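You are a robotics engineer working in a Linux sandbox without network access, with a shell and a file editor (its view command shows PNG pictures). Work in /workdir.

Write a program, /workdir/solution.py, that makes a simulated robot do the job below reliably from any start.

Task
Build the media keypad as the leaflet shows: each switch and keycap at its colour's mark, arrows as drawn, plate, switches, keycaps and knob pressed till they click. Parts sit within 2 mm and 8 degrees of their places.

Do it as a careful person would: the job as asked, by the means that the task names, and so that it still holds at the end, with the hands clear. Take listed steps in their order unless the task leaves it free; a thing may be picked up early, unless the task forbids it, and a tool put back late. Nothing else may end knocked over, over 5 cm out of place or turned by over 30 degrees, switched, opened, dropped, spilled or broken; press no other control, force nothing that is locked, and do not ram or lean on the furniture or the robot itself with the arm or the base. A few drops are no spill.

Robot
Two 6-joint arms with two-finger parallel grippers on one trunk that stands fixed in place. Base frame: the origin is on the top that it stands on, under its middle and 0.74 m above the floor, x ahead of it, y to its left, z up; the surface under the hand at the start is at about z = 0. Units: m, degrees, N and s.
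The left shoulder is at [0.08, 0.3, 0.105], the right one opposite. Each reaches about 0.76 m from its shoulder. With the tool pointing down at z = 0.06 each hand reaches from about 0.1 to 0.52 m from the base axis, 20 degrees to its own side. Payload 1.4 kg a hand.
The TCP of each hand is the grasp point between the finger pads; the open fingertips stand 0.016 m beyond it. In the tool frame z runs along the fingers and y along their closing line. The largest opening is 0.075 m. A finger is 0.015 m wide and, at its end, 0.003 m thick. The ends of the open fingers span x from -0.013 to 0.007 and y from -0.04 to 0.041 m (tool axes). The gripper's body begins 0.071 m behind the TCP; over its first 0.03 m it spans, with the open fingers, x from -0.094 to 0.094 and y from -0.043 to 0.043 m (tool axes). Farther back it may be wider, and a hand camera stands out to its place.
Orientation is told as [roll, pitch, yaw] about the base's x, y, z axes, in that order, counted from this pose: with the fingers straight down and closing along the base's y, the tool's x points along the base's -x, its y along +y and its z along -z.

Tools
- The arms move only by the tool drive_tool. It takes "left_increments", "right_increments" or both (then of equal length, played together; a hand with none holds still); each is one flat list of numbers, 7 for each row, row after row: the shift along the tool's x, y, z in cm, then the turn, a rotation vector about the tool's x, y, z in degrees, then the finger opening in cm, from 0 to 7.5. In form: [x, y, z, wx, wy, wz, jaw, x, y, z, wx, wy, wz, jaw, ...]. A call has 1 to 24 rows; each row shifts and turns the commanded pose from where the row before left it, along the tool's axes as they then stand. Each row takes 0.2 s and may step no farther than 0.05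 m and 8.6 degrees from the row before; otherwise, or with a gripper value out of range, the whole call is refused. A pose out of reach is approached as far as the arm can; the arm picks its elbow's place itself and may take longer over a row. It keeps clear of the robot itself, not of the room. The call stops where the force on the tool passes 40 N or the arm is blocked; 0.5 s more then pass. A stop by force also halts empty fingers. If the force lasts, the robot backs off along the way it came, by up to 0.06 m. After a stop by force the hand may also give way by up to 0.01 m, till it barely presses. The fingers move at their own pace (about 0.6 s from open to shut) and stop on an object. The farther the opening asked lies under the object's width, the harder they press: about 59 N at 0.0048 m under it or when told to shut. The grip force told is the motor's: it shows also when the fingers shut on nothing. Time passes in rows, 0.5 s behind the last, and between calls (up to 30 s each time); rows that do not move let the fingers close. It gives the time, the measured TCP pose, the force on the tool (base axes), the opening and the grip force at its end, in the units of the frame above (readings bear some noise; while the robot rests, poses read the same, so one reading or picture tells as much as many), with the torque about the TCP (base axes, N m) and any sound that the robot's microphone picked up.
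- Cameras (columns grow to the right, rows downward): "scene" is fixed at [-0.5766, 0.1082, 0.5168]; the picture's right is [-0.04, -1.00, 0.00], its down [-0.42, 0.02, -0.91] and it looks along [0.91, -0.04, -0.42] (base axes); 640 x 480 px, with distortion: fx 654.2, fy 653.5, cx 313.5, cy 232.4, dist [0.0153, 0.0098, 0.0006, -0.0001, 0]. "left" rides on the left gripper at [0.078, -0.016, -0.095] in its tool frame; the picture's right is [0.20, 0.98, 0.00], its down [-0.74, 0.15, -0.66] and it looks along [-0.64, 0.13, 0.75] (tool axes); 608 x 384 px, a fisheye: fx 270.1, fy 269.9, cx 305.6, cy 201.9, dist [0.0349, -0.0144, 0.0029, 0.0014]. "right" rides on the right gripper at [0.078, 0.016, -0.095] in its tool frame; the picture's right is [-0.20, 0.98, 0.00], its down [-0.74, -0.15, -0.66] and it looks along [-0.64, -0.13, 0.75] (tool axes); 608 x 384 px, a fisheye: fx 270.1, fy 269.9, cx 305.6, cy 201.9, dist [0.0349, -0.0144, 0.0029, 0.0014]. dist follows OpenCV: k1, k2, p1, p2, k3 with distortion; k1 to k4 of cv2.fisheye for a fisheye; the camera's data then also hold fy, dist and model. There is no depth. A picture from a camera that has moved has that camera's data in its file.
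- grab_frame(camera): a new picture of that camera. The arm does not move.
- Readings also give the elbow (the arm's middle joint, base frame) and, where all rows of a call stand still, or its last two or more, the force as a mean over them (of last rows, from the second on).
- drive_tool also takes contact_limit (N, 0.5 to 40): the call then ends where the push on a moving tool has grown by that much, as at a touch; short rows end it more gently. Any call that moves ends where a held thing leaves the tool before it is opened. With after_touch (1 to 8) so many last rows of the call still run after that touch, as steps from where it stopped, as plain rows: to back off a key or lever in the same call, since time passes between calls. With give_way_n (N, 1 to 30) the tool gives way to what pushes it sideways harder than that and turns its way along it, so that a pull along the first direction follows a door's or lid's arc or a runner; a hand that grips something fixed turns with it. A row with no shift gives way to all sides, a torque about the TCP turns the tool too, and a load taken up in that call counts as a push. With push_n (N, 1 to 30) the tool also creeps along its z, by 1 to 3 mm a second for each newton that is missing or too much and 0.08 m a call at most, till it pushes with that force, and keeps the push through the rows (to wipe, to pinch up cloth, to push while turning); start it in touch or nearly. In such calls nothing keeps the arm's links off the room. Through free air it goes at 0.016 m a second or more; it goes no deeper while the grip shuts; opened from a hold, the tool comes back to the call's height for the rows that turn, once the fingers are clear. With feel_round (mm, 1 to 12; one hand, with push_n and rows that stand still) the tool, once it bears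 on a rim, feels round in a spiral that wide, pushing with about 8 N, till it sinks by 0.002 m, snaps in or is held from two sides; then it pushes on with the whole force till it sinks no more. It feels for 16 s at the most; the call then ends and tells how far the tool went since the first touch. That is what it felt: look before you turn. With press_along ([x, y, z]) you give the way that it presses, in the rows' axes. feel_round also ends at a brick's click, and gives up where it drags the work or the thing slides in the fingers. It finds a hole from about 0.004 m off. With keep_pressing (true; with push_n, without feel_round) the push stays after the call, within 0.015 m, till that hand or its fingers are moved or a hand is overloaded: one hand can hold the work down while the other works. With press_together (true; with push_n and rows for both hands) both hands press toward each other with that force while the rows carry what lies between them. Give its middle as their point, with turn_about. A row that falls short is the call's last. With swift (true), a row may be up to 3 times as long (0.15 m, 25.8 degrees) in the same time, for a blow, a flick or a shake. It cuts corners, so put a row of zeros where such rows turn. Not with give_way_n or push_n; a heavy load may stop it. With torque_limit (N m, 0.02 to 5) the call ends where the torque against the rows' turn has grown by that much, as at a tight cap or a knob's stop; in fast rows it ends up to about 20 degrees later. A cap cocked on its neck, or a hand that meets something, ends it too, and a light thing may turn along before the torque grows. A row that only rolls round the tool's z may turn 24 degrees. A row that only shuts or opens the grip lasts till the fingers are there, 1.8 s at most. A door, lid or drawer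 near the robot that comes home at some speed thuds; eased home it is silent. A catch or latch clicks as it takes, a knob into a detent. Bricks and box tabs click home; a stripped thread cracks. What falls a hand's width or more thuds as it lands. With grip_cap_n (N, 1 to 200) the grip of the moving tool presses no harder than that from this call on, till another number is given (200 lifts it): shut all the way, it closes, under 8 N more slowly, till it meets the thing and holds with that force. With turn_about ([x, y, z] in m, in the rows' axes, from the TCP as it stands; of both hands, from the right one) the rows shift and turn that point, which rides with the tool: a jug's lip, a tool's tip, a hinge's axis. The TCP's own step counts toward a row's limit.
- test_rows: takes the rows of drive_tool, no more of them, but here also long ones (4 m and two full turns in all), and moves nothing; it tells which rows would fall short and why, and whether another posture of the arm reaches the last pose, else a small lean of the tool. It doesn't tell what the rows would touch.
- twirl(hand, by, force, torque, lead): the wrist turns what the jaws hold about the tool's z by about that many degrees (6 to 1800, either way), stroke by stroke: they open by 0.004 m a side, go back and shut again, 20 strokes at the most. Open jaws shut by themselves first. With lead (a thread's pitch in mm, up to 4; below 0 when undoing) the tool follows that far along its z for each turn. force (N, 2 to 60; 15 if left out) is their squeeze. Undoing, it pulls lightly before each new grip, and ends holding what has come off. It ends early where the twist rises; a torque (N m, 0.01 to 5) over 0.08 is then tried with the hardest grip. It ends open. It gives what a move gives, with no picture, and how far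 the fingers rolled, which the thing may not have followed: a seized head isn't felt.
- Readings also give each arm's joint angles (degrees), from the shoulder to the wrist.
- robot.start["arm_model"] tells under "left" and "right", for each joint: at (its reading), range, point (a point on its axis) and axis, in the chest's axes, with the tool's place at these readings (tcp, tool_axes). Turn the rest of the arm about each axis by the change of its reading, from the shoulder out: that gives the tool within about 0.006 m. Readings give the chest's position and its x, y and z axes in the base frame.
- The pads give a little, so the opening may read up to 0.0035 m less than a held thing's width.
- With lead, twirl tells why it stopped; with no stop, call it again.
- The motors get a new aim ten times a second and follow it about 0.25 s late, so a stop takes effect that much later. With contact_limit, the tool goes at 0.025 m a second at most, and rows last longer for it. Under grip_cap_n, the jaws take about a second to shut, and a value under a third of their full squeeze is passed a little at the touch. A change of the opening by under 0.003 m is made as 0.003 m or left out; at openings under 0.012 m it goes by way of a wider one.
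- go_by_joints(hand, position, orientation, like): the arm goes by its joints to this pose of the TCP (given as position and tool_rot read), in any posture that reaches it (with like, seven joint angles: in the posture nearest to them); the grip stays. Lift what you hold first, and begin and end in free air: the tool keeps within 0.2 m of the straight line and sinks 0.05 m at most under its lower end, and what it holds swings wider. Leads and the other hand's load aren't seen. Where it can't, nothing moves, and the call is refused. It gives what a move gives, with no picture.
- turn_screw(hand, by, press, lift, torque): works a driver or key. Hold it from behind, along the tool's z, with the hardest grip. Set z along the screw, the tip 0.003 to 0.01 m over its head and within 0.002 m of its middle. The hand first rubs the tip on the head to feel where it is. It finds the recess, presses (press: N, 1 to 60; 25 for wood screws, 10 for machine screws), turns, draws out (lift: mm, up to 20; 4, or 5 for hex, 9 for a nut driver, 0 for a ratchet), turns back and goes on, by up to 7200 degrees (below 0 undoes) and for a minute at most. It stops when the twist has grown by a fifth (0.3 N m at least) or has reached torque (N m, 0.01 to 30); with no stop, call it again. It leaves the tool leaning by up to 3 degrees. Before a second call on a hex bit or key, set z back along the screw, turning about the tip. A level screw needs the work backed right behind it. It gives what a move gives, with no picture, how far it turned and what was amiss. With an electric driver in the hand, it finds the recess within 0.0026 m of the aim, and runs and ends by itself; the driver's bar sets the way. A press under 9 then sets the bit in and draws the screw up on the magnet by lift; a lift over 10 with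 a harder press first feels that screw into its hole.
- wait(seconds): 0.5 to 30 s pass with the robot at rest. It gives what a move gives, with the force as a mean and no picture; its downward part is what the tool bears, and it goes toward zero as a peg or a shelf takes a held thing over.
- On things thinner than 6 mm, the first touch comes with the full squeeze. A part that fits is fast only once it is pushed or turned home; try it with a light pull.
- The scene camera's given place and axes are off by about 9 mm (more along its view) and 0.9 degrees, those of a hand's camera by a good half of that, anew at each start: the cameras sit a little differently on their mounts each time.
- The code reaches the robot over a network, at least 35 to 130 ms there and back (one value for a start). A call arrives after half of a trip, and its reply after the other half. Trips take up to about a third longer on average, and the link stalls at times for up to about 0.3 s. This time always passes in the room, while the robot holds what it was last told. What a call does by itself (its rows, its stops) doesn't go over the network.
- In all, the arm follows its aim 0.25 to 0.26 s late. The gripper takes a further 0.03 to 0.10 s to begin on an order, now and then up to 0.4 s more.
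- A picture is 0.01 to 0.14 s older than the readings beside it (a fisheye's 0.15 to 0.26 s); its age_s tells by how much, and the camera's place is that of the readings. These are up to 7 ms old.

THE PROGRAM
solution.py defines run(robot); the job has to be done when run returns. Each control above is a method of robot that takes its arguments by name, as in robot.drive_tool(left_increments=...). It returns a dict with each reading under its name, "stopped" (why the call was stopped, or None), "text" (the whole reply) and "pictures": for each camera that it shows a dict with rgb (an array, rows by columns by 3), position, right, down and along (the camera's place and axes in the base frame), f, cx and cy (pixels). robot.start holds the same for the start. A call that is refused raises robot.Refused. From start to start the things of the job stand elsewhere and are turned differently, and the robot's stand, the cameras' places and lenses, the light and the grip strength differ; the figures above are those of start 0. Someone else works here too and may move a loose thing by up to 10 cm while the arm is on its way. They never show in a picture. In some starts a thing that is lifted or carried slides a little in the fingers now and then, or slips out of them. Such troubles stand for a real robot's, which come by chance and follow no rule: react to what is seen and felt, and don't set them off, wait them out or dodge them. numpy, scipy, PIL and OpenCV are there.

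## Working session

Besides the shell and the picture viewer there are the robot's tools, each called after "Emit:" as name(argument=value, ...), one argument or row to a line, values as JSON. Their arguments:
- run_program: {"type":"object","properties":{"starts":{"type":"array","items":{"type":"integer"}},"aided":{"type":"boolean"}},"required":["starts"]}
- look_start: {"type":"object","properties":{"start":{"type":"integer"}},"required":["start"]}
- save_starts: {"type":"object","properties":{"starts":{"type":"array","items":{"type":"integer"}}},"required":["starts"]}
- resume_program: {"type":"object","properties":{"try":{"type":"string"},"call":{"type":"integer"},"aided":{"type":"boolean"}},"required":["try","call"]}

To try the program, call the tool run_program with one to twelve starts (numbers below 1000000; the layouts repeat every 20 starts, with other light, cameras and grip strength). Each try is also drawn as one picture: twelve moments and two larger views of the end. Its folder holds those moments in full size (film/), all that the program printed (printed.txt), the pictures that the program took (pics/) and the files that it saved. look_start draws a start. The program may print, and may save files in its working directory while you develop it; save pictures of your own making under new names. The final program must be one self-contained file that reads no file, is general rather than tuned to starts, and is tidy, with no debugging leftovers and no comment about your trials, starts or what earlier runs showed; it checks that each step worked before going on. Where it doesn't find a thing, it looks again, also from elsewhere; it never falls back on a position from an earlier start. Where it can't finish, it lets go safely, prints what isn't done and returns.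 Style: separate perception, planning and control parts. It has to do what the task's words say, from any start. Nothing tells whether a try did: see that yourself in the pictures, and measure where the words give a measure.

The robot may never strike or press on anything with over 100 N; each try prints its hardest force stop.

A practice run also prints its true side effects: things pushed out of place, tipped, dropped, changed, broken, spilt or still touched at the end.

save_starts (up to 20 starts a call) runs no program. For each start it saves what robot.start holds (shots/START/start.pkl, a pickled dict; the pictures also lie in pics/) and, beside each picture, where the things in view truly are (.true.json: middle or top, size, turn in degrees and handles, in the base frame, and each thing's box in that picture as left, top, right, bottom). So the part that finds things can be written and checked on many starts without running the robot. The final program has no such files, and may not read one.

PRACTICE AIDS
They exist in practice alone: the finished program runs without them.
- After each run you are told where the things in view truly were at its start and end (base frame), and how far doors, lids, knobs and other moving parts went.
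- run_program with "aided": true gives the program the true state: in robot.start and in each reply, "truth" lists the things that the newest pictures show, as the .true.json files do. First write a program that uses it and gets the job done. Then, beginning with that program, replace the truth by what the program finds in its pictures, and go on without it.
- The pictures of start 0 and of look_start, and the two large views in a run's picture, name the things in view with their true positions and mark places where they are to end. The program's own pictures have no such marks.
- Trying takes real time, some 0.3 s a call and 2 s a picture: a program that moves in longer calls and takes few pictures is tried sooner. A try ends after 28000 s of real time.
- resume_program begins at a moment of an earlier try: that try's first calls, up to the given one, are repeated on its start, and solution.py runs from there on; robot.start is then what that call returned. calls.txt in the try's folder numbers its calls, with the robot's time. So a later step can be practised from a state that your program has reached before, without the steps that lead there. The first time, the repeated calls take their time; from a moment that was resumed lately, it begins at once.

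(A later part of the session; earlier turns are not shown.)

```bash
cd /workdir; cat src/c_view.py src/d_belief.py
```

```text
# ======================================================================================
# Perception: pictures and the fitting of shapes to them
# ======================================================================================

HUES = {"red": (1.0, 0.16, 0.14), "yellow": (1.0, 0.72, 0.05), "green": (0.2, 1.0, 0.35),
        "blue": (0.15, 0.42, 1.0), "purple": (0.6, 0.22, 1.0), "board": (0.2, 1.0, 0.45),
        "brass": (1.0, 0.7, 0.1)}
CHROMA = {tone: unit(np.array(rgb) - np.mean(rgb)) for tone, rgb in HUES.items()}
TONES = [*HUES, "white", "black", "steel", "finger", None]
NOTHING = TONES.index(None)


def contrast(inner, outer):
    """Weights on red, green and blue that give more on the inner tone than on the outer one."""
    grey = np.full(3, 0.58)
    if inner in CHROMA or outer in CHROMA:
        weights = CHROMA.get(inner, 0) - CHROMA.get(outer, 0)
        return unit(weights + 0.7 * grey * ((inner == "white") - (outer == "white")))
    rank = {"black": 0, "finger": 1, None: 2, "steel": 2, "white": 3}
    return grey * np.sign(rank[inner] - rank[outer])


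CONTRAST = np.array([[contrast(inner, outer) for outer in TONES] for inner in TONES])


class View:
    """A picture of a hand's fisheye camera, down to the row where the gripper's body begins."""

    def __init__(self, picture):
        self.rgb = picture["rgb"].astype(np.float32)
        self.focal = np.array([picture["f"], picture["fy"]])
        self.centre = np.array([picture["cx"], picture["cy"]])
        self.lens = np.r_[np.array(picture["dist"])[::-1], 1.0]
        self.size = np.array([self.rgb.shape[1], self.centre[1] + 0.38 * self.focal[1]])

    def project(self, points):
        radius = np.hypot(points[..., 0], points[..., 1]) + 1e-12
        angle = np.arctan2(radius, points[..., 2])
        scale = angle * np.polyval(self.lens, angle ** 2) / radius
        return points[..., :2] * scale[..., None] * self.focal + self.centre

    def rays(self, pixels):
        flat = (np.asarray(pixels, float) - self.centre) / self.focal
        bent = np.linalg.norm(flat, axis=-1, keepdims=True) + 1e-12
        angle = bent
        for _ in range(6):
            angle = bent / np.polyval(self.lens, angle ** 2)
        return np.concatenate([flat * np.sin(angle) / bent, np.cos(angle)], -1)

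    def shows(self, pixels, margin=4):
        within = np.linalg.norm((pixels - self.centre) / self.focal, axis=-1) < 1.08
        return within & ((pixels > margin) & (pixels < self.size - 1 - margin)).all(-1)

    def sample(self, pixels, image=None):
        pixels = pixels.astype(np.float32)
        image = self.rgb if image is None else image
        return cv2.remap(image, pixels[..., 0], pixels[..., 1], cv2.INTER_CUBIC)


class SceneView(View):
    """A picture of the fixed camera, whose lens bends too little to matter here."""

    def __init__(self, picture):
        super().__init__(picture)
        self.size = np.array(self.rgb.shape[1::-1])

    def project(self, points):
        return points[..., :2] / points[..., 2:].clip(1) * self.focal + self.centre


def camera_pose(picture):
    axes = Rotation.from_matrix(np.array([picture[key] for key in ("right", "down", "along")]).T)
    return pose(np.array(picture["position"]) * 1000, axes.as_matrix())


def cast(scene, rays):
    """Follows rays from the camera into a scene of (solids, pose). Gives depth, tone and entry."""
    depth = np.full(len(rays), np.inf)
    tone = np.full(len(rays), NOTHING)
    entry = np.full(len(rays), -1)
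    for index, (solids, frame) in enumerate(scene):
        eye, local = inverse(frame)[:3, 3], rays @ frame[:3, :3]
        for solid in solids:
            found = solid.depth(eye, local)
            nearer = found < depth
            depth[nearer], tone[nearer], entry[nearer] = found[nearer], TONES.index(solid.tone), index
    return depth, tone, entry


class Outline:
    """The points of a shape at which a picture should show a clean step from one tone to another."""

    CLEAR = 1.8

    def __init__(self, view, solids, frame, others=()):
        self.view = view
        parts = [solid.edge_points() for solid in solids]
        points, pieces = (np.vstack(part) for part in zip(*parts))
        own = np.concatenate([np.full(len(p), TONES.index(s.tone)) for s, (p, _) in zip(solids, parts)])
        seen = apply(frame, points)
        across = unit(np.cross(seen, pieces @ frame[:3, :3].T))
        scene = [(solids, frame), *others]
        index = np.flatnonzero(view.shows(view.project(seen)))

        def tones(reach):
            return [cast(scene, unit(unit(seen[index]) + side * reach * across[index]))[1] for side in (-1, 1)]

        low, high = tones(2e-5)
        step = (low != high) & ((low == own[index]) | (high == own[index]))
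        index, low, high = index[step], low[step], high[step]
        wide_low, wide_high = tones(self.CLEAR / view.focal[0])
        clean = (wide_low == low) & (wide_high == high) & CONTRAST[low, high].any(1)
        self.index, self.low, self.high = index[clean], low[clean], high[clean]
        self.points, self.pieces = points[self.index], pieces[self.index]
        self.weights = CONTRAST[self.high, self.low]

    def __len__(self):
        return len(self.points)

    def place(self, frame):
        """Pixels, their normals toward the second tone, lengths, and movement per twist of the shape."""
        seen = apply(frame, self.points)
        pieces = self.pieces @ frame[:3, :3].T
        pixels = self.view.project(seen)
        slopes = np.stack([self.view.project(seen + 0.01 * axis) - pixels for axis in (X, Y, Z)], -1) / 0.01
        along = np.einsum("nij,nj->ni", slopes, pieces)
        normals = unit(along)[:, ::-1] * (-1, 1)
        pull = np.einsum("ni,nij->nj", normals, slopes)
        jacobian = np.c_[pull, np.cross(seen - frame[:3, 3], pull)]
        return pixels, normals, np.linalg.norm(along, axis=1), jacobian

    def across(self, pixels, normals, offsets):
        """Colours at these offsets along each normal."""
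        line = pixels[:, None] + offsets[:, None] * normals[:, None]
        aside = 0.8 * normals[:, None, ::-1] * (-1, 1)
        return sum(self.view.sample(line + k * aside) for k in (-1, 0, 1)) / 3

    def adapt(self, pixels, normals):
        """Turns the weights toward the steps that the picture shows, since shadows drain colours.

        Gives the expected part of each step.
        """
        colours = self.across(pixels, normals, np.array([-2.2, -1.4, 1.4, 2.2]))
        steps = (colours[:, 2:] - colours[:, :2]).mean(1)
        usual = CONTRAST[self.high, self.low]
        expected = (steps * usual).sum(1)
        self.weights = unit(steps + 3 * usual * expected.clip(0)[:, None])
        return expected

    def search(self, pixels, normals, reach):
        """Looks along each normal for the step. Gives its offset in pixels and its strength."""
        offsets = np.arange(-reach - 1.25, reach + 1.26, 0.25)
        profile = np.einsum("nsc,nc->ns", self.across(pixels, normals, offsets), self.weights)
        steps, offsets = profile[:, 6:] - profile[:, :-6], offsets[3:-3]
        before, here, after = steps[:, :-4], steps[:, 2:-2], steps[:, 4:]
        peaks = np.where((here >= before) & (here >= after), here, 0)
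        best = np.argmax(np.sqrt(peaks.clip(0)) * np.exp(-0.5 * (offsets[2:-2] / (0.8 * reach)) ** 2), 1)
        before, here, after, strength = (a[np.arange(len(best)), best] for a in (before, here, after, peaks))
        fine = 0.25 * (after - before) / np.maximum(2 * here - before - after, 1e-6)
        return offsets[2:-2][best] + fine.clip(-0.5, 0.5), strength.clip(0)


class Fit:
    """A shape's pose in a camera's frame, fitted to the picture from a guess with a covariance."""

    def __init__(self, view, solids, guess, covariance, others=(), start=None, reaches=(4, 3, 2, 1.8, 1.5, 1.5)):
        self.pose = guess if start is None else start
        self.information, self.gradient = np.zeros((6, 6)), np.zeros(6)
        self.support = self.likeness = self.length = 0.0
        prior = np.linalg.inv(covariance + spread(1e-3, 1e-3))
        for stage, reach in enumerate(reaches):
            if stage in (0, 2):
                self.outline = Outline(view, solids, self.pose, others)
            if len(self.outline) < 6:
                self.support = self.likeness = self.length = 0.0
                return
            self._step(reach, prior, twist_between(guess, self.pose))

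    def _step(self, reach, prior, drift):
        pixels, normals, lengths, jacobian = self.outline.place(self.pose)
        lengths = lengths.clip(0, 5)
        if reach < 2:
            self.likeness = lengths[self.outline.adapt(pixels, normals) > 4].sum() / lengths.sum()
        offsets, strength = self.outline.search(pixels, normals, reach)
        trust = lengths / 3 / (0.15 ** 2 + (3.0 / (strength + 1e-3)) ** 2) * (strength > 5)
        twist = np.zeros(6)
        for scale in np.geomspace(reach, reach / 4, 5):
            weights = trust / (1 + ((offsets - jacobian @ twist) / scale) ** 2) ** 2 * min(1, 2.25 / reach ** 2)
            self.information = jacobian.T @ (weights[:, None] * jacobian)
            twist = np.linalg.solve(self.information + prior, jacobian.T @ (weights * offsets) - prior @ drift)
        self.misses = offsets - jacobian @ twist
        self.gradient = jacobian.T @ (weights * self.misses)
        self.agrees = (np.abs(self.misses) < 0.7) & (strength > 6)
        self.length = lengths.sum()
        self.support = lengths[self.agrees].sum() / self.length
        self.pose = moved(self.pose, twist)


SCATTER = np.vstack([np.zeros(6), np.random.default_rng(0).standard_normal((1499, 6))])


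def hunt(view, solids, guess, covariance, others=()):
    """Coarse to fine search for the pose, within a covariance, whose outline meets the most steps."""
    outline = Outline(view, solids, guess, others)
    if len(outline) < 6:
        return guess
    _, normals, _, jacobian = outline.place(guess)
    root = np.linalg.cholesky(covariance + spread(1e-3, 1e-3))
    width = np.sqrt(((jacobian @ root) ** 2).sum(1).mean())
    few = slice(None, None, 1 + len(outline) // 90)
    while width > 1.0:
        reach = max(1.2, 0.25 * width)
        image = cv2.GaussianBlur(view.rgb, (0, 0), 0.6 * reach)
        twists = 1.3 * SCATTER @ root.T
        levers = outline.points[few] @ guess[:3, :3].T
        pixels = view.project(guess[:3, 3] + levers + twists[:, None, :3] + np.cross(twists[:, None, 3:], levers))
        across = reach * normals[few]
        steps = ((view.sample(pixels + across, image) - view.sample(pixels - across, image)) * outline.weights[few]).sum(-1)
        scores = (steps / (np.abs(steps) + 15) * view.shows(pixels)).mean(1) - 0.002 * (SCATTER ** 2).sum(1)
        guess = moved(guess, twists[scores.argmax()])
        root, width = 0.35 * root, 0.35 * width
    return guess


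# ======================================================================================
# Perception: what is believed about the arms and the parts
# ======================================================================================


def tool_pose(position, angles):
    return pose(position, Rotation.from_euler("xyz", angles, degrees=True).as_matrix() @ POINTING_DOWN)


def read_pose(reply, side):
    return tool_pose(np.array(reply[side + "_position"]) * 1000, reply[side + "_tool_rot"])


def read_joints(reply, side, chain):
    """The joint readings, sharpened by the pose reading since both are rounded."""
    joints = np.delete(reply[side + "_joint angles"], 2)
    slopes, trust = chain.slopes(joints), np.linalg.inv(spread(0.06, 0.04))
    miss = twist_between(chain.tool(joints), read_pose(reply, side))
    return joints + np.linalg.solve(slopes.T @ trust @ slopes + np.eye(6) / 0.03 ** 2, slopes.T @ trust @ miss)


class Belief:
    """One Kalman filter over the arms' errors and the parts' poses. Each member owns a block of it."""

    def __init__(self):
        self.members = []
        self.covariance = np.zeros((0, 0))

    def join(self, member, covariance):
        size = len(self.covariance)
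        member.block = np.arange(size, size + len(covariance))
        self.members.append(member)
        self.covariance = np.pad(self.covariance, (0, len(covariance)))
        self.loosen(member.block, covariance)

    def blank(self):
        return np.zeros((6, len(self.covariance)))

    def loosen(self, block, covariance):
        self.covariance[np.ix_(block, block)] += covariance

    def replace(self, block, jacobian, covariance):
        """Makes a block a linear function of the whole state, plus noise."""
        change = np.eye(len(self.covariance))
        change[block] = jacobian
        self.covariance = change @ self.covariance @ change.T
        self.loosen(block, covariance)

    def doubt(self, jacobian):
        return jacobian @ self.covariance @ jacobian.T

    def learn(self, jacobian, information, gradient):
        """Takes in a measurement of jacobian @ state, given as information and information @ miss."""
        gain = self.covariance @ jacobian.T @ np.linalg.inv(np.eye(len(jacobian)) + information @ self.doubt(jacobian))
        change = gain @ gradient
        self.covariance = self.covariance - gain @ information @ jacobian @ self.covariance
        self.covariance = (self.covariance + self.covariance.T) / 2
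        for member in self.members:
            member.correct(change[member.block])


class Hand:
    """Where a hand and its camera truly are, given what the motors read.

    Its state is an offset and a gain for each joint, the play of the swivel, the twist of the
    arm's foot, a wobble for what these leave unexplained near the present posture, and the
    camera's seat on the tool.
    """

    USUAL = np.array([0, 40, 90, 55, 90, 0.0])
    WOBBLE = spread(0.5, 0.15)
    PLAY = 0.15

    def __init__(self, belief, side, start):
        self.belief, self.side, self.chain = belief, side, Chain(side)
        self.joints = read_joints(start, side, self.chain)
        self.opening = start[side + "_grip_width"] * 1000
        self.fingers = fingers_shape(self.opening)
        picture = start["pictures"][side]
        self.view = View(picture)
        self.seat = inverse(read_pose(start, side)) @ camera_pose(picture)
        self.errors = np.r_[np.zeros(12), self.PLAY, np.zeros(6)]
        self.wobble = np.zeros(6)
        self.slack = 0.0
        joint_doubt = np.diag(np.r_[1, 0.5, 0.5, 2, 2, 2, np.full(6, 0.004), 0.02] ** 2)
        belief.join(self, block_diag(joint_doubt, spread((7, 7, 3), 0.6), self.WOBBLE, spread(5, 0.35)))
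        self.wobble_block, self.seat_block = self.block[19:25], self.block[25:]

    def correct(self, change):
        self.errors += change[:19]
        self.wobble += change[19:25]
        self.seat = moved(self.seat, change[25:])

    def read(self, reply):
        before, self.joints = self.joints, read_joints(reply, self.side, self.chain)
        opening = reply[self.side + "_grip_width"] * 1000
        if abs(opening - self.opening) > 0.15:
            self.opening, self.fingers = opening, fingers_shape(opening)
        distance, angle = gap(self.chain.tool(before), self.chain.tool(self.joints))
        if distance > 0.25 or angle > 0.15:
            self.slack = np.clip(self.slack - (self.joints[0] - before[0]) / self.PLAY, -1, 1)
            keep = np.exp(-0.03 - distance / 200 - angle / 60)
            self.wobble *= keep
            fade = self.belief.blank()
            fade[:, self.wobble_block] = keep * np.eye(6)
            self.belief.replace(self.wobble_block, fade, (1 - keep ** 2) * self.WOBBLE)

    def _foot_error(self, errors):
        return moved(pose(self.chain.foot), errors[13:]) @ pose(-self.chain.foot)

    def _true_pose(self, joints, errors):
        joints = joints + errors[:6] + errors[6:12] * (joints - self.USUAL)
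        joints[0] += errors[12] * self.slack
        return moved(self._foot_error(errors) @ self.chain.tool(joints), self.wobble)

    @property
    def pose(self):
        return self._true_pose(self.joints, self.errors)

    @property
    def camera(self):
        return self.pose @ self.seat

    def tools_at(self, joints):
        """Where the tool would truly be at these readings."""
        return self._foot_error(self.errors) @ self.chain.tool(joints + self.errors[:6] + self.errors[6:12] * (joints - self.USUAL))

    def joints_for(self, tools):
        """What the joints should read for the tool to be truly at a pose."""
        joints = self.chain.joints(inverse(self._foot_error(self.errors)) @ tools)
        return self.USUAL + (joints - self.errors[:6] - self.USUAL) / (1 + self.errors[6:12])

    def joints_near(self, tool, point, free=(0, 1, 2, 3, 4, 5)):
        """The same for a pose close by. With four free joints, only a point's place and the yaw are met."""
        joints, free = self.joints.copy(), list(free)
        rows = [0, 1, 2, 5] if len(free) == 4 else slice(None)
        for _ in range(3):
            miss = twist_between(self._true_pose(joints, self.errors) @ pose(point), tool @ pose(point))
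            joints[free] += np.linalg.solve(self.chain.slopes(joints, point)[rows][:, free], miss[rows])
        return joints

    def jacobian(self):
        """The tool's twist per change of the state."""
        here, jacobian = self.pose, self.belief.blank()
        for index, nudge in zip(self.block, 1e-4 * np.eye(19)):
            jacobian[:, index] = twist_between(here, self._true_pose(self.joints, self.errors + nudge)) / 1e-4
        jacobian[:, self.wobble_block] = np.eye(6)
        return jacobian

    def doubt(self):
        """By how many degrees the tool may be turned from where it is believed to point."""
        return np.sqrt(np.diag(self.belief.doubt(self.jacobian()))[3:].mean()) / DEG

    def riding(self, frame, block):
        """Pose and Jacobian in the room of a frame that rides on the tool."""
        tool = self.pose
        jacobian = carried_twist(tool[:3, :3] @ frame[:3, 3]) @ self.jacobian()
        jacobian[:, block] = twist_axes(tool[:3, :3])
        return tool @ frame, jacobian


def relative(base, other):
    """Pose and Jacobian of one frame in another, from those of both in the room."""
    (base_pose, base_jacobian), (other_pose, other_jacobian) = base, other
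    difference = other_jacobian - carried_twist(other_pose[:3, 3] - base_pose[:3, 3]) @ base_jacobian
    return inverse(base_pose) @ other_pose, twist_axes(base_pose[:3, :3].T) @ difference


class Part:
    """A part of the keypad. Its frame is told in the room, or in the tool of the hand that holds it."""

    def __init__(self, belief, design):
        self.belief, self.design, self.name = belief, design, design.name
        self.frame = self.holder = self.last_seen = None
        self.solids = design.solids
        self.points = np.vstack([solid.vertices for solid in self.solids])
        self.radius = np.linalg.norm(self.points, axis=1).max()
        self.large = self.radius > 50
        self.has_arrow = not self.large and len(design.turns) == 1
        self.votes = np.zeros(4)    # for the quarter turns at which its arrow may point
        belief.join(self, np.zeros((6, 6)))

    def correct(self, change):
        if self.frame is not None:
            self.frame = moved(self.frame, change)

    @property
    def pose(self):
        return self.holder.pose @ self.frame if self.holder else self.frame

    def contour(self):
        """A coarse grid of points over the box around it."""
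        spans = zip(self.points.min(0), self.points.max(0))
        return np.array(list(itertools.product(*(np.linspace(low, high, int((high - low) / 25) + 2) for low, high in spans))))

    def located(self):
        if self.holder:
            return self.holder.riding(self.frame, self.block)
        jacobian = self.belief.blank()
        jacobian[:, self.block] = np.eye(6)
        return self.frame, jacobian

    def put(self, frame, covariance):
        self.frame, self.holder, self.votes = frame, None, np.zeros(4)
        self.belief.replace(self.block, self.belief.blank(), covariance)

    def vote(self, scores):
        """Turns the frame to where most pictures so far have shown the arrow."""
        self.votes += scores
        best = self.votes.argmax()
        self.frame, self.votes = self.frame @ turn(Z, 90 * best), np.roll(self.votes, -best)

    def pass_to(self, hand, covariance):
        """Tells the part in another hand's frame, or in the room's."""
        place = self.located()
        self.frame, jacobian = relative((hand.pose, hand.jacobian()), place) if hand else place
        self.holder = hand
        self.belief.replace(self.block, jacobian, covariance)

    def grip(self, hand, grasp):
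        """Passes the part to a hand whose pads have centred it and squared it up."""
        self.pass_to(hand, spread((0.4, 2, 0.4), (2, 2, 4)))
        pinch = apply(grasp, (TIP_X, 0, TIP_Z))
        miss = twist_between(self.frame, inverse(grasp))
        miss[1] = -apply(self.frame, pinch)[1]
        jacobian = self.belief.blank()
        jacobian[:, self.block] = np.eye(6)
        jacobian[1, self.block] = carried_twist(self.frame[:3, :3] @ pinch)[1]
        information = np.diag([0, 1 / 0.3, 0, 1 / (1.5 * DEG), 0, 1 / DEG]) ** 2
        self.belief.learn(jacobian, information, information @ miss)

    def loosen(self, shifts, turns):
        self.belief.loosen(self.block, spread(shifts, turns))

    def forget(self):
        self.last_seen, self.frame, self.holder = self.pose[:3, 3], None, None

    def take_on(self, part, frame):
        """Makes a mounted part a piece of this one. A large part covers what lies below, except the pins."""
        if part.large:
            self.solids = [solid.placed(np.eye(4), solid.step if solid.tone == "brass" else None) for solid in self.solids]
        self.solids = self.solids + [solid.placed(frame, solid.step) for solid in part.solids]
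```

```bash
cd /workdir; cat src/e_sight.py
```

```text
# ======================================================================================
# Perception: spotting and recognising the parts
# ======================================================================================

VIVID = {"red": (0.45, 0.75), "yellow": (0.4, 0.7), "green": (0.12, 0.32), "blue": (0.17, 0.4), "purple": (0.15, 0.35)}
NEAR = 235.0    # how close a small part has to be to be recognised
PLAY = np.array([0.8, 0.8, 0, 0, 0, 0.5 * DEG])    # how far the board and the plate can lie off on the pins
SEEN_AS = {"board": "green", "brass": "yellow"}


def tone_matches(rgb, table):
    """How well each colour matches each tone, from 0 to 1, given the table's brightness."""
    grey = rgb.mean(-1)
    chroma = (rgb - grey[..., None]) / (grey[..., None] + 10)
    strengths = chroma @ np.array([CHROMA[colour] for colour in COLOURS]).T
    matches = {colour: ramp(strengths[..., index], *VIVID[colour]) * (strengths.argmax(-1) == index)
               for index, colour in enumerate(COLOURS)}
    pale = 1 - sum(matches.values())
    matches.update(white=pale * ramp(grey / table, 0.75, 1.05), black=pale * ramp(grey / table, 0.6, 0.35), steel=pale)
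    return matches | {tone: matches[colour] for tone, colour in SEEN_AS.items()}


@dataclass
class Blob:
    """A patch of one tone in a picture."""

    tone: str
    pixels: np.ndarray
    eye: np.ndarray
    ray: np.ndarray     # toward its middle, in the room's axes
    solid_angle: float

    def at(self, height):
        return self.eye + self.ray * (height - self.eye[2]) / self.ray[2]

    @property
    def distance(self):
        return np.linalg.norm(self.at(10) - self.eye)

    @property
    def area(self):
        return self.solid_angle * self.distance ** 2


class Look:
    """A picture at half size, sorted by colour, with what the robot and the known parts take up of it."""

    def __init__(self, view, camera, scene, robot_balls, leaflet):
        self.view, self.camera, self.scene, self.eye = view, camera, scene, camera[:3, 3]
        rgb = cv2.resize(view.rgb, None, fx=0.5, fy=0.5, interpolation=cv2.INTER_AREA)
        self.pixels = np.stack(np.indices(rgb.shape[:2])[::-1], -1) * 2 + 0.5
        rays = view.rays(self.pixels)
        self.rays = rays @ camera[:3, :3].T
        _, self.tones, entry = (values.reshape(rgb.shape[:2]) for values in cast(scene, rays.reshape(-1, 3)))
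        self.taken = grown(entry > 0, 3)
        offsets, radii = robot_balls[:, :3] - self.eye, robot_balls[:, 3]
        robot = (self.rays @ offsets.T > np.sqrt(((offsets ** 2).sum(1) - radii ** 2).clip(1))).any(-1)
        self.outside_robot = view.shows(self.pixels) & ~grown(entry == 0, 2) & ~robot
        self.open = self.outside_robot & (self.rays[..., 2] < -0.42) & ~leaflet.hides(self.eye, self.rays)
        level = rgb[self.open & ~self.taken].reshape(-1, 3)
        level = level if len(level) > 100 else rgb.reshape(-1, 3)
        greys = level[np.ptp(level, axis=1) <= max(0.25, np.percentile(np.ptp(level, axis=1) / (level.max(1) + 1), 10)) * (level.max(1) + 1)]
        self.balance = greys.mean() / greys.mean(0)
        self.rgb = rgb * self.balance
        self.table = np.percentile((level * self.balance).max(1), 40)
        self.matches = tone_matches(self.rgb, self.table)

    def shown(self, points):
        """Whether the view to these points of the room is open, and their pixels at half size."""
        pixels = (self.view.project(apply(inverse(self.camera), points)) / 2).astype(int)
        columns, rows = np.moveaxis(pixels.clip(0, np.array(self.open.shape[::-1]) - 1), -1, 0)
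        return self.open[rows, columns], (rows, columns)

    def covers(self, point, distance):
        return np.linalg.norm(point - self.eye) < distance and self.shown(ring(15, point[2], *point[:2], 6))[0].all()

    def blobs(self, tone):
        """The patches of a tone that no known part accounts for."""
        alike = [TONES.index(other) for other in TONES if SEEN_AS.get(other, other) == tone]
        known = self.taken if tone == "black" else grown(np.isin(self.tones, alike), 3)
        mask = (self.matches[tone] > 0.5) & self.open & ~known
        count, labels = cv2.connectedComponents(np.uint8(grown(mask, 1)))
        members = [(labels == label) & mask for label in range(1, count)]
        return [Blob(tone, self.pixels[member], self.eye, unit(self.rays[member].mean(0)),
                     member.sum() * 4 / self.view.focal.prod()) for member in members]

    def labels(self):
        """What each pixel tells of the table."""
        brightness = self.rgb.max(-1) / self.table
        vivid = sum(self.matches[colour] for colour in COLOURS) > 0.5
        labels = np.where(vivid | (brightness < 0.62), Ground.CLUTTER, Ground.BARE)
        labels[self.taken] = Ground.UNSEEN
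        return labels


def grown(mask, pixels):
    return cv2.dilate(np.uint8(mask), np.ones((2 * pixels + 1,) * 2, np.uint8)) > 0


class Patch:
    """The pixels around a blob, against which guesses of a part's pose are tried."""

    TELLING = [TONES.index("white"), TONES.index("steel")]

    def __init__(self, look, blob):
        self.look, self.blob = look, blob
        low, high = blob.pixels.min(0), blob.pixels.max(0)
        border = min(20, 4 + 0.45 * (high - low).max())
        step = max(1, np.sqrt((high - low + 2 * border).prod() / 2000))
        pixels = np.stack(np.meshgrid(*(np.arange(a - border, b + border, step) for a, b in zip(low, high))), -1)
        colours = look.view.sample(pixels).clip(0).reshape(-1, 3) * look.balance
        pixels = pixels.reshape(-1, 2)
        self.rays = look.view.rays(pixels)
        self.cover = np.where(look.view.shows(pixels), cast(look.scene, self.rays)[0], 0)
        matches = tone_matches(colours, look.table)
        self.matches = np.array([matches.get(tone, np.zeros(len(colours))) for tone in TONES])
        outline = cv2.convexHull(np.float32(blob.pixels))
        self.own = matches[blob.tone] * np.array([cv2.pointPolygonTest(outline, tuple(pixel), True) > -3 for pixel in pixels])
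        self.matches[NOTHING] = 1 - self.own
        self.main = np.array([SEEN_AS.get(tone, tone) == blob.tone for tone in TONES])

    def _tones(self, solids, frame):
        depth, tones, _ = cast([(solids, frame)], self.rays)
        return np.where(depth < self.cover, tones, NOTHING)

    def centred(self, solids, frame):
        """The pose shifted on the level so that the shape's main tone lies on the blob."""
        shown = self.main[self._tones(solids, frame)]
        if not shown.any():
            return frame
        up = self.look.camera[2, :3]
        found, drawn = (ray * (frame[:3, 3] @ up + 10) / (ray @ up) for ray in (self.own @ self.rays, shown @ self.rays))
        return pose(found - drawn) @ frame

    def mismatch(self, solids, frame):
        """The pixels that disagree with a pose, as a share of the blob. Signs and stems count more."""
        tones = self._tones(solids, frame)
        wrong = 1 - self.matches[tones, np.arange(len(tones))]
        telling = np.isin(tones, self.TELLING) | (self.main[tones] & (self.matches[TONES.index("white")] > 0.5))
        return (wrong * (1 + 2 * telling)).sum() / max(self.own.sum(), 1)


def fitted(look, part, frame, shifts, turns):
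    """Fits a part near a pose in the camera's frame, given how far off it may be in its own axes."""
    axes = twist_axes(frame[:3, :3])
    doubt = axes @ spread(shifts, turns) @ axes.T
    return Fit(look.view, part.solids, frame, doubt, look.scene, hunt(look.view, part.solids, frame, doubt, look.scene))


def recognise(look, blob, parts):
    """The part among these that a blob shows, with its fit, or None."""
    patch, to_camera, guesses = Patch(look, blob), inverse(look.camera), []
    for part in parts:
        middle = (part.points.min(0) + part.points.max(0)) / 2 * (not part.large)
        for index, rest in enumerate(part.design.resting()):
            for yaw in range(0, 360 // (1 if index else len(part.design.turns)), 15):
                frame = turn(Z, yaw) @ rest
                frame[:2, 3] += (blob.at(apply(frame, middle)[2]) - apply(frame, middle))[:2]
                frame = patch.centred(part.solids, to_camera @ frame)
                guesses.append((patch.mismatch(part.solids, frame) + 0.03 * bool(index), part, frame))
    tried, results = [], []
    for _, part, frame in sorted(guesses, key=lambda guess: guess[0]):
        if len(tried) < 7 and all(other is not part or gap(frame, before)[1] > 20 for other, before in tried):
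            tried.append((part, frame))
            fit = fitted(look, part, frame, *(((6, 4, 8), (4, 8, 6)) if part.large else ((1.5, 1.5, 4), (3, 3, 8))))
            results.append((patch.mismatch(part.solids, fit.pose) + 0.6 * (1 - fit.support), part, fit))
    results.sort(key=lambda result: result[0])
    note_guesses(look, blob, results)
    fault, part, fit = results[0]
    by_edges = part.large and fault < 1.4 and fit.support > 0.85 and fit.length > 300
    return (part, fit) if by_edges or (fault < 0.65 and fit.support > 0.6) else None


def arrow_scores(view, part, frame, others):
    """How well a keycap's top matches its arrow at each quarter turn; nothing where the top is hidden."""
    step = 0.5
    grid = np.stack([*np.mgrid[-14:15, -14:15] * step, np.full((29, 29), CAP_TOP)], -1)
    seen, distance = apply(frame, grid), np.linalg.norm(frame[:3, 3])
    hidden = cast(others, unit(seen[3:-3, 3:-3].reshape(-1, 3)))[0] < distance - 5
    facing = -unit(frame[:3, 3]) @ frame[:3, 2]
    if hidden.any() or facing < 0.35 or not view.shows(view.project(seen)).all():
        return np.zeros(4)
    top = np.float32(view.sample(view.project(seen)) @ contrast("white", part.design.tone))
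    sign = np.isfinite(cast([(part.solids[1:], shift(z=1000))], unit(grid.reshape(-1, 3) + 1000 * Z))[0])
    sign = cv2.GaussianBlur(np.float32(sign.reshape(29, 29)), (0, 0), distance / view.focal[0] / step)[3:-3, 3:-3]
    scores = [cv2.matchTemplate(top, np.rot90(sign, quarter).copy(), cv2.TM_CCOEFF_NORMED).max() for quarter in range(4)]
    note_arrow(part, distance, facing, scores)
    return np.array(scores) * facing * (130 / distance) ** 2


def recognise_by_marks(look, blobs, part):
    """The fit of a large part that is found by its pins or colour marks, or None."""
    marks = [(SEEN_AS.get(solid.tone, solid.tone), solid.centre) for solid in part.solids
             if solid.tone in HUES and solid.radius < 15]
    blobs = [blob for blob in blobs if 8 < blob.area < 600 and blob.distance < 400]
    pairs = [(blob, centre) for tone, centre in marks for blob in blobs if blob.tone == tone]
    eye, guesses = look.eye, []
    for (first, near), (second, far) in itertools.combinations(pairs, 2):
        seen, meant = second.at(far[2]) - first.at(near[2]), far - near
        if np.hypot(*meant[:2]) < 20 or not 0.85 < np.hypot(*seen[:2]) / np.hypot(*meant[:2]) < 1.2:
            continue
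        frame = turn(Z, (np.arctan2(seen[1], seen[0]) - np.arctan2(meant[1], meant[0])) / DEG)
        frame[:3, 3] = eye + (first.at(near[2]) - eye) * np.hypot(*meant[:2]) / np.hypot(*seen[:2]) - frame[:3, :3] @ near
        met = {}
        for blob, centre in pairs:
            miss = np.linalg.norm(np.cross(apply(frame, centre) - eye, blob.ray))
            met[id(blob)] = max(met.get(id(blob), 0), ramp(miss, 10, 2))
        guesses.append((sum(met.values()), frame))
    for score, frame in sorted(guesses, key=lambda guess: -guess[0])[:3]:
        if score > 2.4:
            fit = fitted(look, part, inverse(look.camera) @ frame, (4, 4, 8), (3, 2, 3))
            note_guesses(look, None, [(score, part, fit)])
            if fit.support > 0.6 and fit.length > 200:
                return fit
    return None


class Ground:
    """A map of the table that tells where it is bare and where something lies."""

    CELL, CORNER, SHAPE = 2.0, np.array([-300, -760]), (560, 760)
    UNSEEN, BARE, CLUTTER = range(3)

    def __init__(self):
        self.points = np.stack([*(np.indices(self.SHAPE) * self.CELL + self.CORNER[:, None, None]), np.zeros(self.SHAPE)], -1)
        self.labels = np.full(self.SHAPE, self.UNSEEN, np.uint8)
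        self.distance = np.full(self.SHAPE, 560.0)

    def cells(self, points):
        cells = ((points[..., :2] - self.CORNER) / self.CELL + 0.5).astype(int).clip(0, np.array(self.SHAPE) - 1)
        return cells[..., 0], cells[..., 1]

    def update(self, look):
        """Takes over what a picture shows from about as near as any before it."""
        distance = np.linalg.norm(self.points - look.eye, axis=-1)
        cells = np.nonzero(distance < self.distance + 40)
        shown, pixels = look.shown(self.points[cells])
        labels = look.labels()[pixels]
        told = shown & ((labels != self.UNSEEN) | (self.labels[cells] != self.BARE))
        cells, labels = (cells[0][told], cells[1][told]), labels[told]
        self.labels[cells] = labels
        self.distance[cells] = np.where(labels == self.UNSEEN, 560, distance[cells])


class Leaflet:
    """The leaflet on its stand, found as a sheet that is brighter than what lies around it in every picture.

    Its frame lies in the middle of its foot, with x toward the back.
    """

    HALF, HEIGHT, DEPTH, LEAN = 210, 265, 190, 0.5

    def __init__(self):
        self.frame, self.pictures = None, []
        profile = ((0, 0), (self.LEAN * self.HEIGHT, self.HEIGHT), (self.DEPTH, 0))
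        self.solid = Solid("white", [(x, y, z) for x, z in profile for y in (-self.HALF - 10, self.HALF + 10)], step=None)

    def gather(self, view, usable, camera):
        """Keeps a picture's brightness at half size, with a function that tells the camera's pose and its doubt."""
        red = cv2.resize(view.rgb[..., 0], None, fx=0.5, fy=0.5, interpolation=cv2.INTER_AREA)
        self.pictures.append((view, np.where(usable, np.log(cv2.medianBlur(red, 3) + 10), np.nan), camera))

    def _scores(self, places, reach):
        """How well the pictures show the sheet's border at each place, given as x, y and yaw."""
        slope = np.array([self.LEAN, 0, 1]) * self.HEIGHT
        border = [(y * Y, -X, unit(slope)) for y in np.linspace(-0.9, 0.9, 8) * self.HALF]
        border += [(slope + y * Y, unit(slope), -unit(slope)) for y in np.linspace(-0.8, 0.8, 4) * self.HALF]
        border += [(share * slope + side * self.HALF * Y, side * Y, -side * Y) for share in (0.1, 0.3, 0.55, 0.8) for side in (-1, 1)]
        points = np.array([point + reach * way for point, *ways in border for way in ways])
        points = np.float32(points @ spin_about(2, places[:, 2] * DEG).transpose(0, 2, 1) + places[:, None] * (1, 1, 0))
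        scores = np.zeros(len(places))
        for view, level, camera in self.pictures:
            frame, doubt = camera()
            frame = np.float32(inverse(frame))
            pixels = np.float32(view.project(points @ frame[:3, :3].T + frame[:3, 3])) / 2
            levels = cv2.remap(level, pixels[..., 0], pixels[..., 1], cv2.INTER_NEAREST, borderValue=np.nan)
            scores += np.nansum(((levels[:, 1::2] - levels[:, ::2]) / 0.4).clip(-1, 1), axis=1) / (1 + doubt ** 2)
        return scores

    def locate(self):
        """Tries places all over the table that face the robot, then closes in on the best."""
        random = np.random.default_rng(2)
        back, side, yaw = random.uniform((250, -550, -70), (700, 550, 70), (30000, 3)).T
        middles = (back + 1j * side) * np.exp(1j * yaw * DEG)
        places = np.c_[middles.real, middles.imag, yaw]
        places = places[np.argsort(-self._scores(places, 35))[:400]]
        for reach in (30, 25, 20, 16, 14, 12):
            steps = reach * np.array([0.45, 0.45, 0.12]) * random.standard_normal((16, *places.shape))
            tried = places + steps * np.sign(np.arange(16))[:, None, None]
            scores = self._scores(tried.reshape(-1, 3), reach).reshape(16, -1)
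            places = tried[scores.argmax(0), np.arange(len(places))][np.argsort(-scores.max(0))[:8 * reach]]
        self.frame = shift(*places[0, :2]) @ turn(Z, places[0, 2])
        note_leaflet(self, scores.max())

    def hides(self, eye, rays):
        if self.frame is None:
            return np.zeros(rays.shape[:-1], bool)
        depth = self.solid.depth(apply(inverse(self.frame), eye), rays.reshape(-1, 3) @ self.frame[:3, :3])
        return np.isfinite(depth).reshape(rays.shape[:-1])

    def intrusion(self, points):
        """How far points reach into the leaflet, or into the unknown room behind it; negative outside."""
        if self.frame is None:
            return np.full(points.shape[:-1], -np.inf)
        x, y, z = np.moveaxis(apply(inverse(self.frame), points), -1, 0)
        return np.maximum(np.min([x - self.LEAN * z, self.HALF + 10 - np.abs(y), self.HEIGHT - z], axis=0), x - self.DEPTH)


class Sight:
    """Takes pictures and keeps the belief, the map and the list of unexplained blobs up to date."""

    def __init__(self, belief, hands, parts, scene):
        self.belief, self.hands, self.parts = belief, hands, parts
        self.keypad, self.mounted = parts[0], {}
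        self.ground, self.sightings = Ground(), []
        self.leaflet = Leaflet()
        self.leaflet.gather(SceneView(scene), True, lambda: (camera_pose(scene), 0.9))
        self.table_points = [np.zeros(2), *(hand.chain.foot[:2] for hand in hands)]

    def known(self):
        return [part for part in self.parts if part.frame is not None]

    def held_by(self, hand):
        return next((part for part in self.parts if part.holder is hand), None)

    def seat(self, part):
        """A part's place in the keypad. The plate, once it is on, tells where the windows are."""
        seat = shift(*part.design.seat)
        plate = self.parts[2]
        return self.mounted[plate] @ inverse(shift(*plate.design.seat)) @ seat if plate in self.mounted else seat

    def mount(self, part, seat):
        """Enters a part as mounted. A large one keeps the bit of play with which it was last seen."""
        play = twist_between(seat, inverse(self.keypad.pose) @ part.pose).clip(-PLAY, PLAY)
        self.mounted[part] = frame = moved(seat, play * part.large)
        self.keypad.take_on(part, frame)
        part.forget()

    def _learn(self, hand, located, fit, floor):
        guess, jacobian = relative(hand.riding(hand.seat, hand.seat_block), located)
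        soften = np.linalg.inv(np.eye(6) + fit.information @ floor)
        gradient = fit.gradient + fit.information @ twist_between(guess, fit.pose)
        self.belief.learn(jacobian, soften @ fit.information, soften @ gradient)

    def fit_fingers(self, hand, view):
        located = (hand.pose, hand.jacobian())
        guess, jacobian = relative(hand.riding(hand.seat, hand.seat_block), located)
        doubt, floor = self.belief.doubt(jacobian), spread(0.1, 0.05)
        fit = Fit(view, hand.fingers, guess, doubt + floor, start=hunt(view, hand.fingers, guess, doubt))
        if fit.support > 0.6:
            self._learn(hand, located, fit, floor)

    def _scene(self, hand, parts):
        to_camera = inverse(hand.camera)
        return [(hand.fingers, inverse(hand.seat))] + [(part.solids, to_camera @ part.pose) for part in parts]

    def visible(self, hand, tools, points):
        """The share of some points that would show from each tool pose, past the fingers and what they hold."""
        seen = apply(np.linalg.inv(tools @ hand.seat), points)
        scene = self._scene(hand, [part for part in self.parts if part.holder is hand])
        free = np.isinf(cast(scene, unit(seen).reshape(-1, 3))[0]).reshape(seen.shape[:2])
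        return (free & hand.view.shows(hand.view.project(seen))).mean(1)

    @staticmethod
    def _floor(part):
        """What no fit of a part can tell, since its shape is known only so well."""
        return spread(0.15, 0.1) if part.large else spread(0.3, 1)

    def follow(self, hand, view, part):
        """Fits one part near where it is believed to be. Gives None where too little of it would show."""
        guess, jacobian = relative(hand.riding(hand.seat, hand.seat_block), part.located())
        if np.linalg.norm(guess[:3, 3]) > (420 if part.large else 260):
            return None
        if not view.shows(view.project(guess[:3, 3]), -60 if part.large else 8):
            return None
        doubt, floor = self.belief.doubt(jacobian), self._floor(part)
        others = self._scene(hand, [other for other in self.known() if other is not part
                                    and gap(other.pose, part.pose)[0] < 40 + other.radius + part.radius])
        fit = Fit(view, part.solids, guess, doubt + floor, others, hunt(view, part.solids, guess, doubt, others))
        if fit.length < (150 if part.large else 30):
            return None
        drift = twist_between(guess, fit.pose)
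        surprise = drift @ np.linalg.solve(doubt + floor, drift)
        note_fit(hand, view, part, fit, surprise)
        if fit.support < 0.6 or surprise > 40:
            return False
        self._learn(hand, part.located(), fit, floor)
        if part.has_arrow:
            part.vote(arrow_scores(view, part, fit.pose, others))
        return True

    def _register(self, hand, part, fit):
        """Enters a part that was just recognised, with what is likely of how it lies."""
        frame = hand.camera @ fit.pose
        rest = min(part.design.resting(), key=lambda rest: np.linalg.norm(rest[2, :3] - frame[2, :3]))
        lowest = apply(frame, part.points)[:, 2].min()
        if part is self.keypad:
            height, height_doubt, lean_doubt = 0, 0.2, 0.2
        elif part.large or lowest > 10:
            height, height_doubt, lean_doubt = lowest, 10, 8
        else:
            height, height_doubt, lean_doubt = 1.5, 2, 3
        frame[:3, :3] = spin(np.cross(frame[:3, :3] @ rest[2, :3], Z)) @ frame[:3, :3]
        frame[2, 3] = rest[2, 3] + height
        part.put(frame, spread((40, 40, height_doubt), (lean_doubt, lean_doubt, 20)))
        self._learn(hand, part.located(), fit, self._floor(part))
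        self.table_points.append(part.pose[:2, 3])
        for other in self.known():
            if part.large and other is not part and other.design.tone == part.design.tone and not other.holder:
                if (np.abs(apply(inverse(part.pose), other.pose[:3, 3]))[:2] < part.points.max(0)[:2]).all():
                    other.forget()
        self.sightings = [blob for blob in self.sightings if blob.tone != part.design.tone
                          or np.linalg.norm(blob.at(10) - part.pose[:3, 3]) > part.radius + 5]
        note_found(part)

    def _look(self, hand, view):
        balls = [np.linspace((0, 0, 0, 50), (0, 0, 70, 45), 3), np.linspace((0, 0, 100, 32), (-80, 0, 500, 32), 20)]
        for other in self.hands:
            links = [other.chain.foot, *other.chain.skeleton(other.joints), other.pose[:3, 3]][:3 if other is hand else None]
            balls += [np.linspace((*start, 55), (*end, 55), 9) for start, end in zip(links, links[1:])]
        near = [part for part in self.known() if gap(part.pose, hand.camera)[0] < 650]
        return Look(view, hand.camera, self._scene(hand, near), np.vstack(balls), self.leaflet)

    def survey(self, hand, view, wanted=()):
        """Makes the most of a picture. A wanted part that should show and does not is forgotten."""
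        for part in sorted(self.known(), key=lambda part: (not part.large, part not in wanted)):
            if self.follow(hand, view, part) is False and part in wanted:
                part.forget()
        look = self._look(hand, view)
        for part in self.parts[:3]:
            if part.frame is None and part not in self.mounted and self._find_large(hand, look, part):
                look = self._look(hand, view)
        self.ground.update(look)
        self.sightings = [blob for blob in self.sightings if blob.eye is look.eye or not look.covers(blob.at(10), NEAR)]
        blobs = self._small_blobs(look)
        found = [blob for blob in blobs if blob.distance < NEAR and self._find_small(hand, look, blob)]
        if found:
            self.ground.update(self._look(hand, view))
        self.sightings += [blob for blob in blobs if all(blob is not other for other in found)]
        return look

    def overlook(self, hand, view):
        """The same for a wide view with empty fingers, which also serves to place the camera and the leaflet."""
        self.fit_fingers(hand, view)
        look, joints = self.survey(hand, view), hand.joints
        self.leaflet.gather(view, look.outside_robot & ~look.taken, lambda: (hand.tools_at(joints) @ hand.seat, hand.doubt()))

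    def _find_large(self, hand, look, part):
        if part.design.tone in COLOURS:
            blobs = [blob for blob in look.blobs(part.design.tone) if blob.area > 1200]
            self.sightings += blobs
            results = (recognise(look, blob, [part]) for blob in blobs if blob.area > 3500 and blob.distance < 380)
            fit = next((result[1] for result in results if result), None)
        else:
            fit = recognise_by_marks(look, [blob for colour in COLOURS for blob in look.blobs(colour)], part)
        if fit:
            self._register(hand, part, fit)
        return bool(fit)

    @staticmethod
    def _small_blobs(look):
        return [blob for tone in (*COLOURS, "black") for blob in look.blobs(tone)
                if (150 if tone == "black" else 45) < blob.area < 900]

    def _alike(self, tone):
        """The small parts of a tone that still lie about."""
        return [part for part in self.parts[3:] if part.design.tone == tone and part not in self.mounted and not part.holder]

    def _find_small(self, hand, look, blob):
        alike = self._alike(blob.tone)
        part, fit = (alike and recognise(look, blob, alike)) or (None, None)
        if part:
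            self._register(hand, part, fit)
        return bool(part)

    def confirm(self, hand, view, part):
        """Recognises a small part anew from close by, and corrects a wrong first impression."""
        frame, part.frame = part.frame, None
        look = self._look(hand, view)
        part.frame = frame
        middle = apply(frame, part.points.mean(0))
        blobs = [blob for blob in self._small_blobs(look)
                 if blob.tone == part.design.tone and np.linalg.norm(np.cross(middle - blob.eye, blob.ray)) < 10]
        if blobs:
            found, fit = recognise(look, max(blobs, key=lambda blob: blob.area), self._alike(part.design.tone)) or (None, None)
            turns = {*part.design.turns, 90, 180, 270}
            if found and (found is not part or min(gap(frame @ turn(Z, yaw), look.camera @ fit.pose)[1] for yaw in turns) > 20):
                part.forget()
                self._register(hand, found, fit)

    def outside(self, points):
        """How far points lie outside the stretch of table that the robot and the parts have been seen on."""
        sides = ConvexHull(self.table_points).equations
        return (points[..., :2] @ sides[:, :2].T + sides[:, 2]).max(-1).clip(0)

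    def bare_spots(self, room, count, radius):
        """Points well apart on bare table among the parts, nearest first to where both arms work best."""
        bare = np.uint8((self.ground.labels == Ground.BARE) & (room.tops == 0))
        roomy = cv2.distanceTransform(bare, cv2.DIST_L2, 3) * Ground.CELL > radius
        points = self.ground.points[::5, ::5][roomy[::5, ::5]]
        spots = []
        for point in sorted(points[self.outside(points) < 30], key=lambda point: np.hypot(point[0] - 300, point[1] / 2)):
            if len(spots) < count and all(np.linalg.norm(point - spot) > 45 for spot in spots):
                spots.append(point)
        return spots
```

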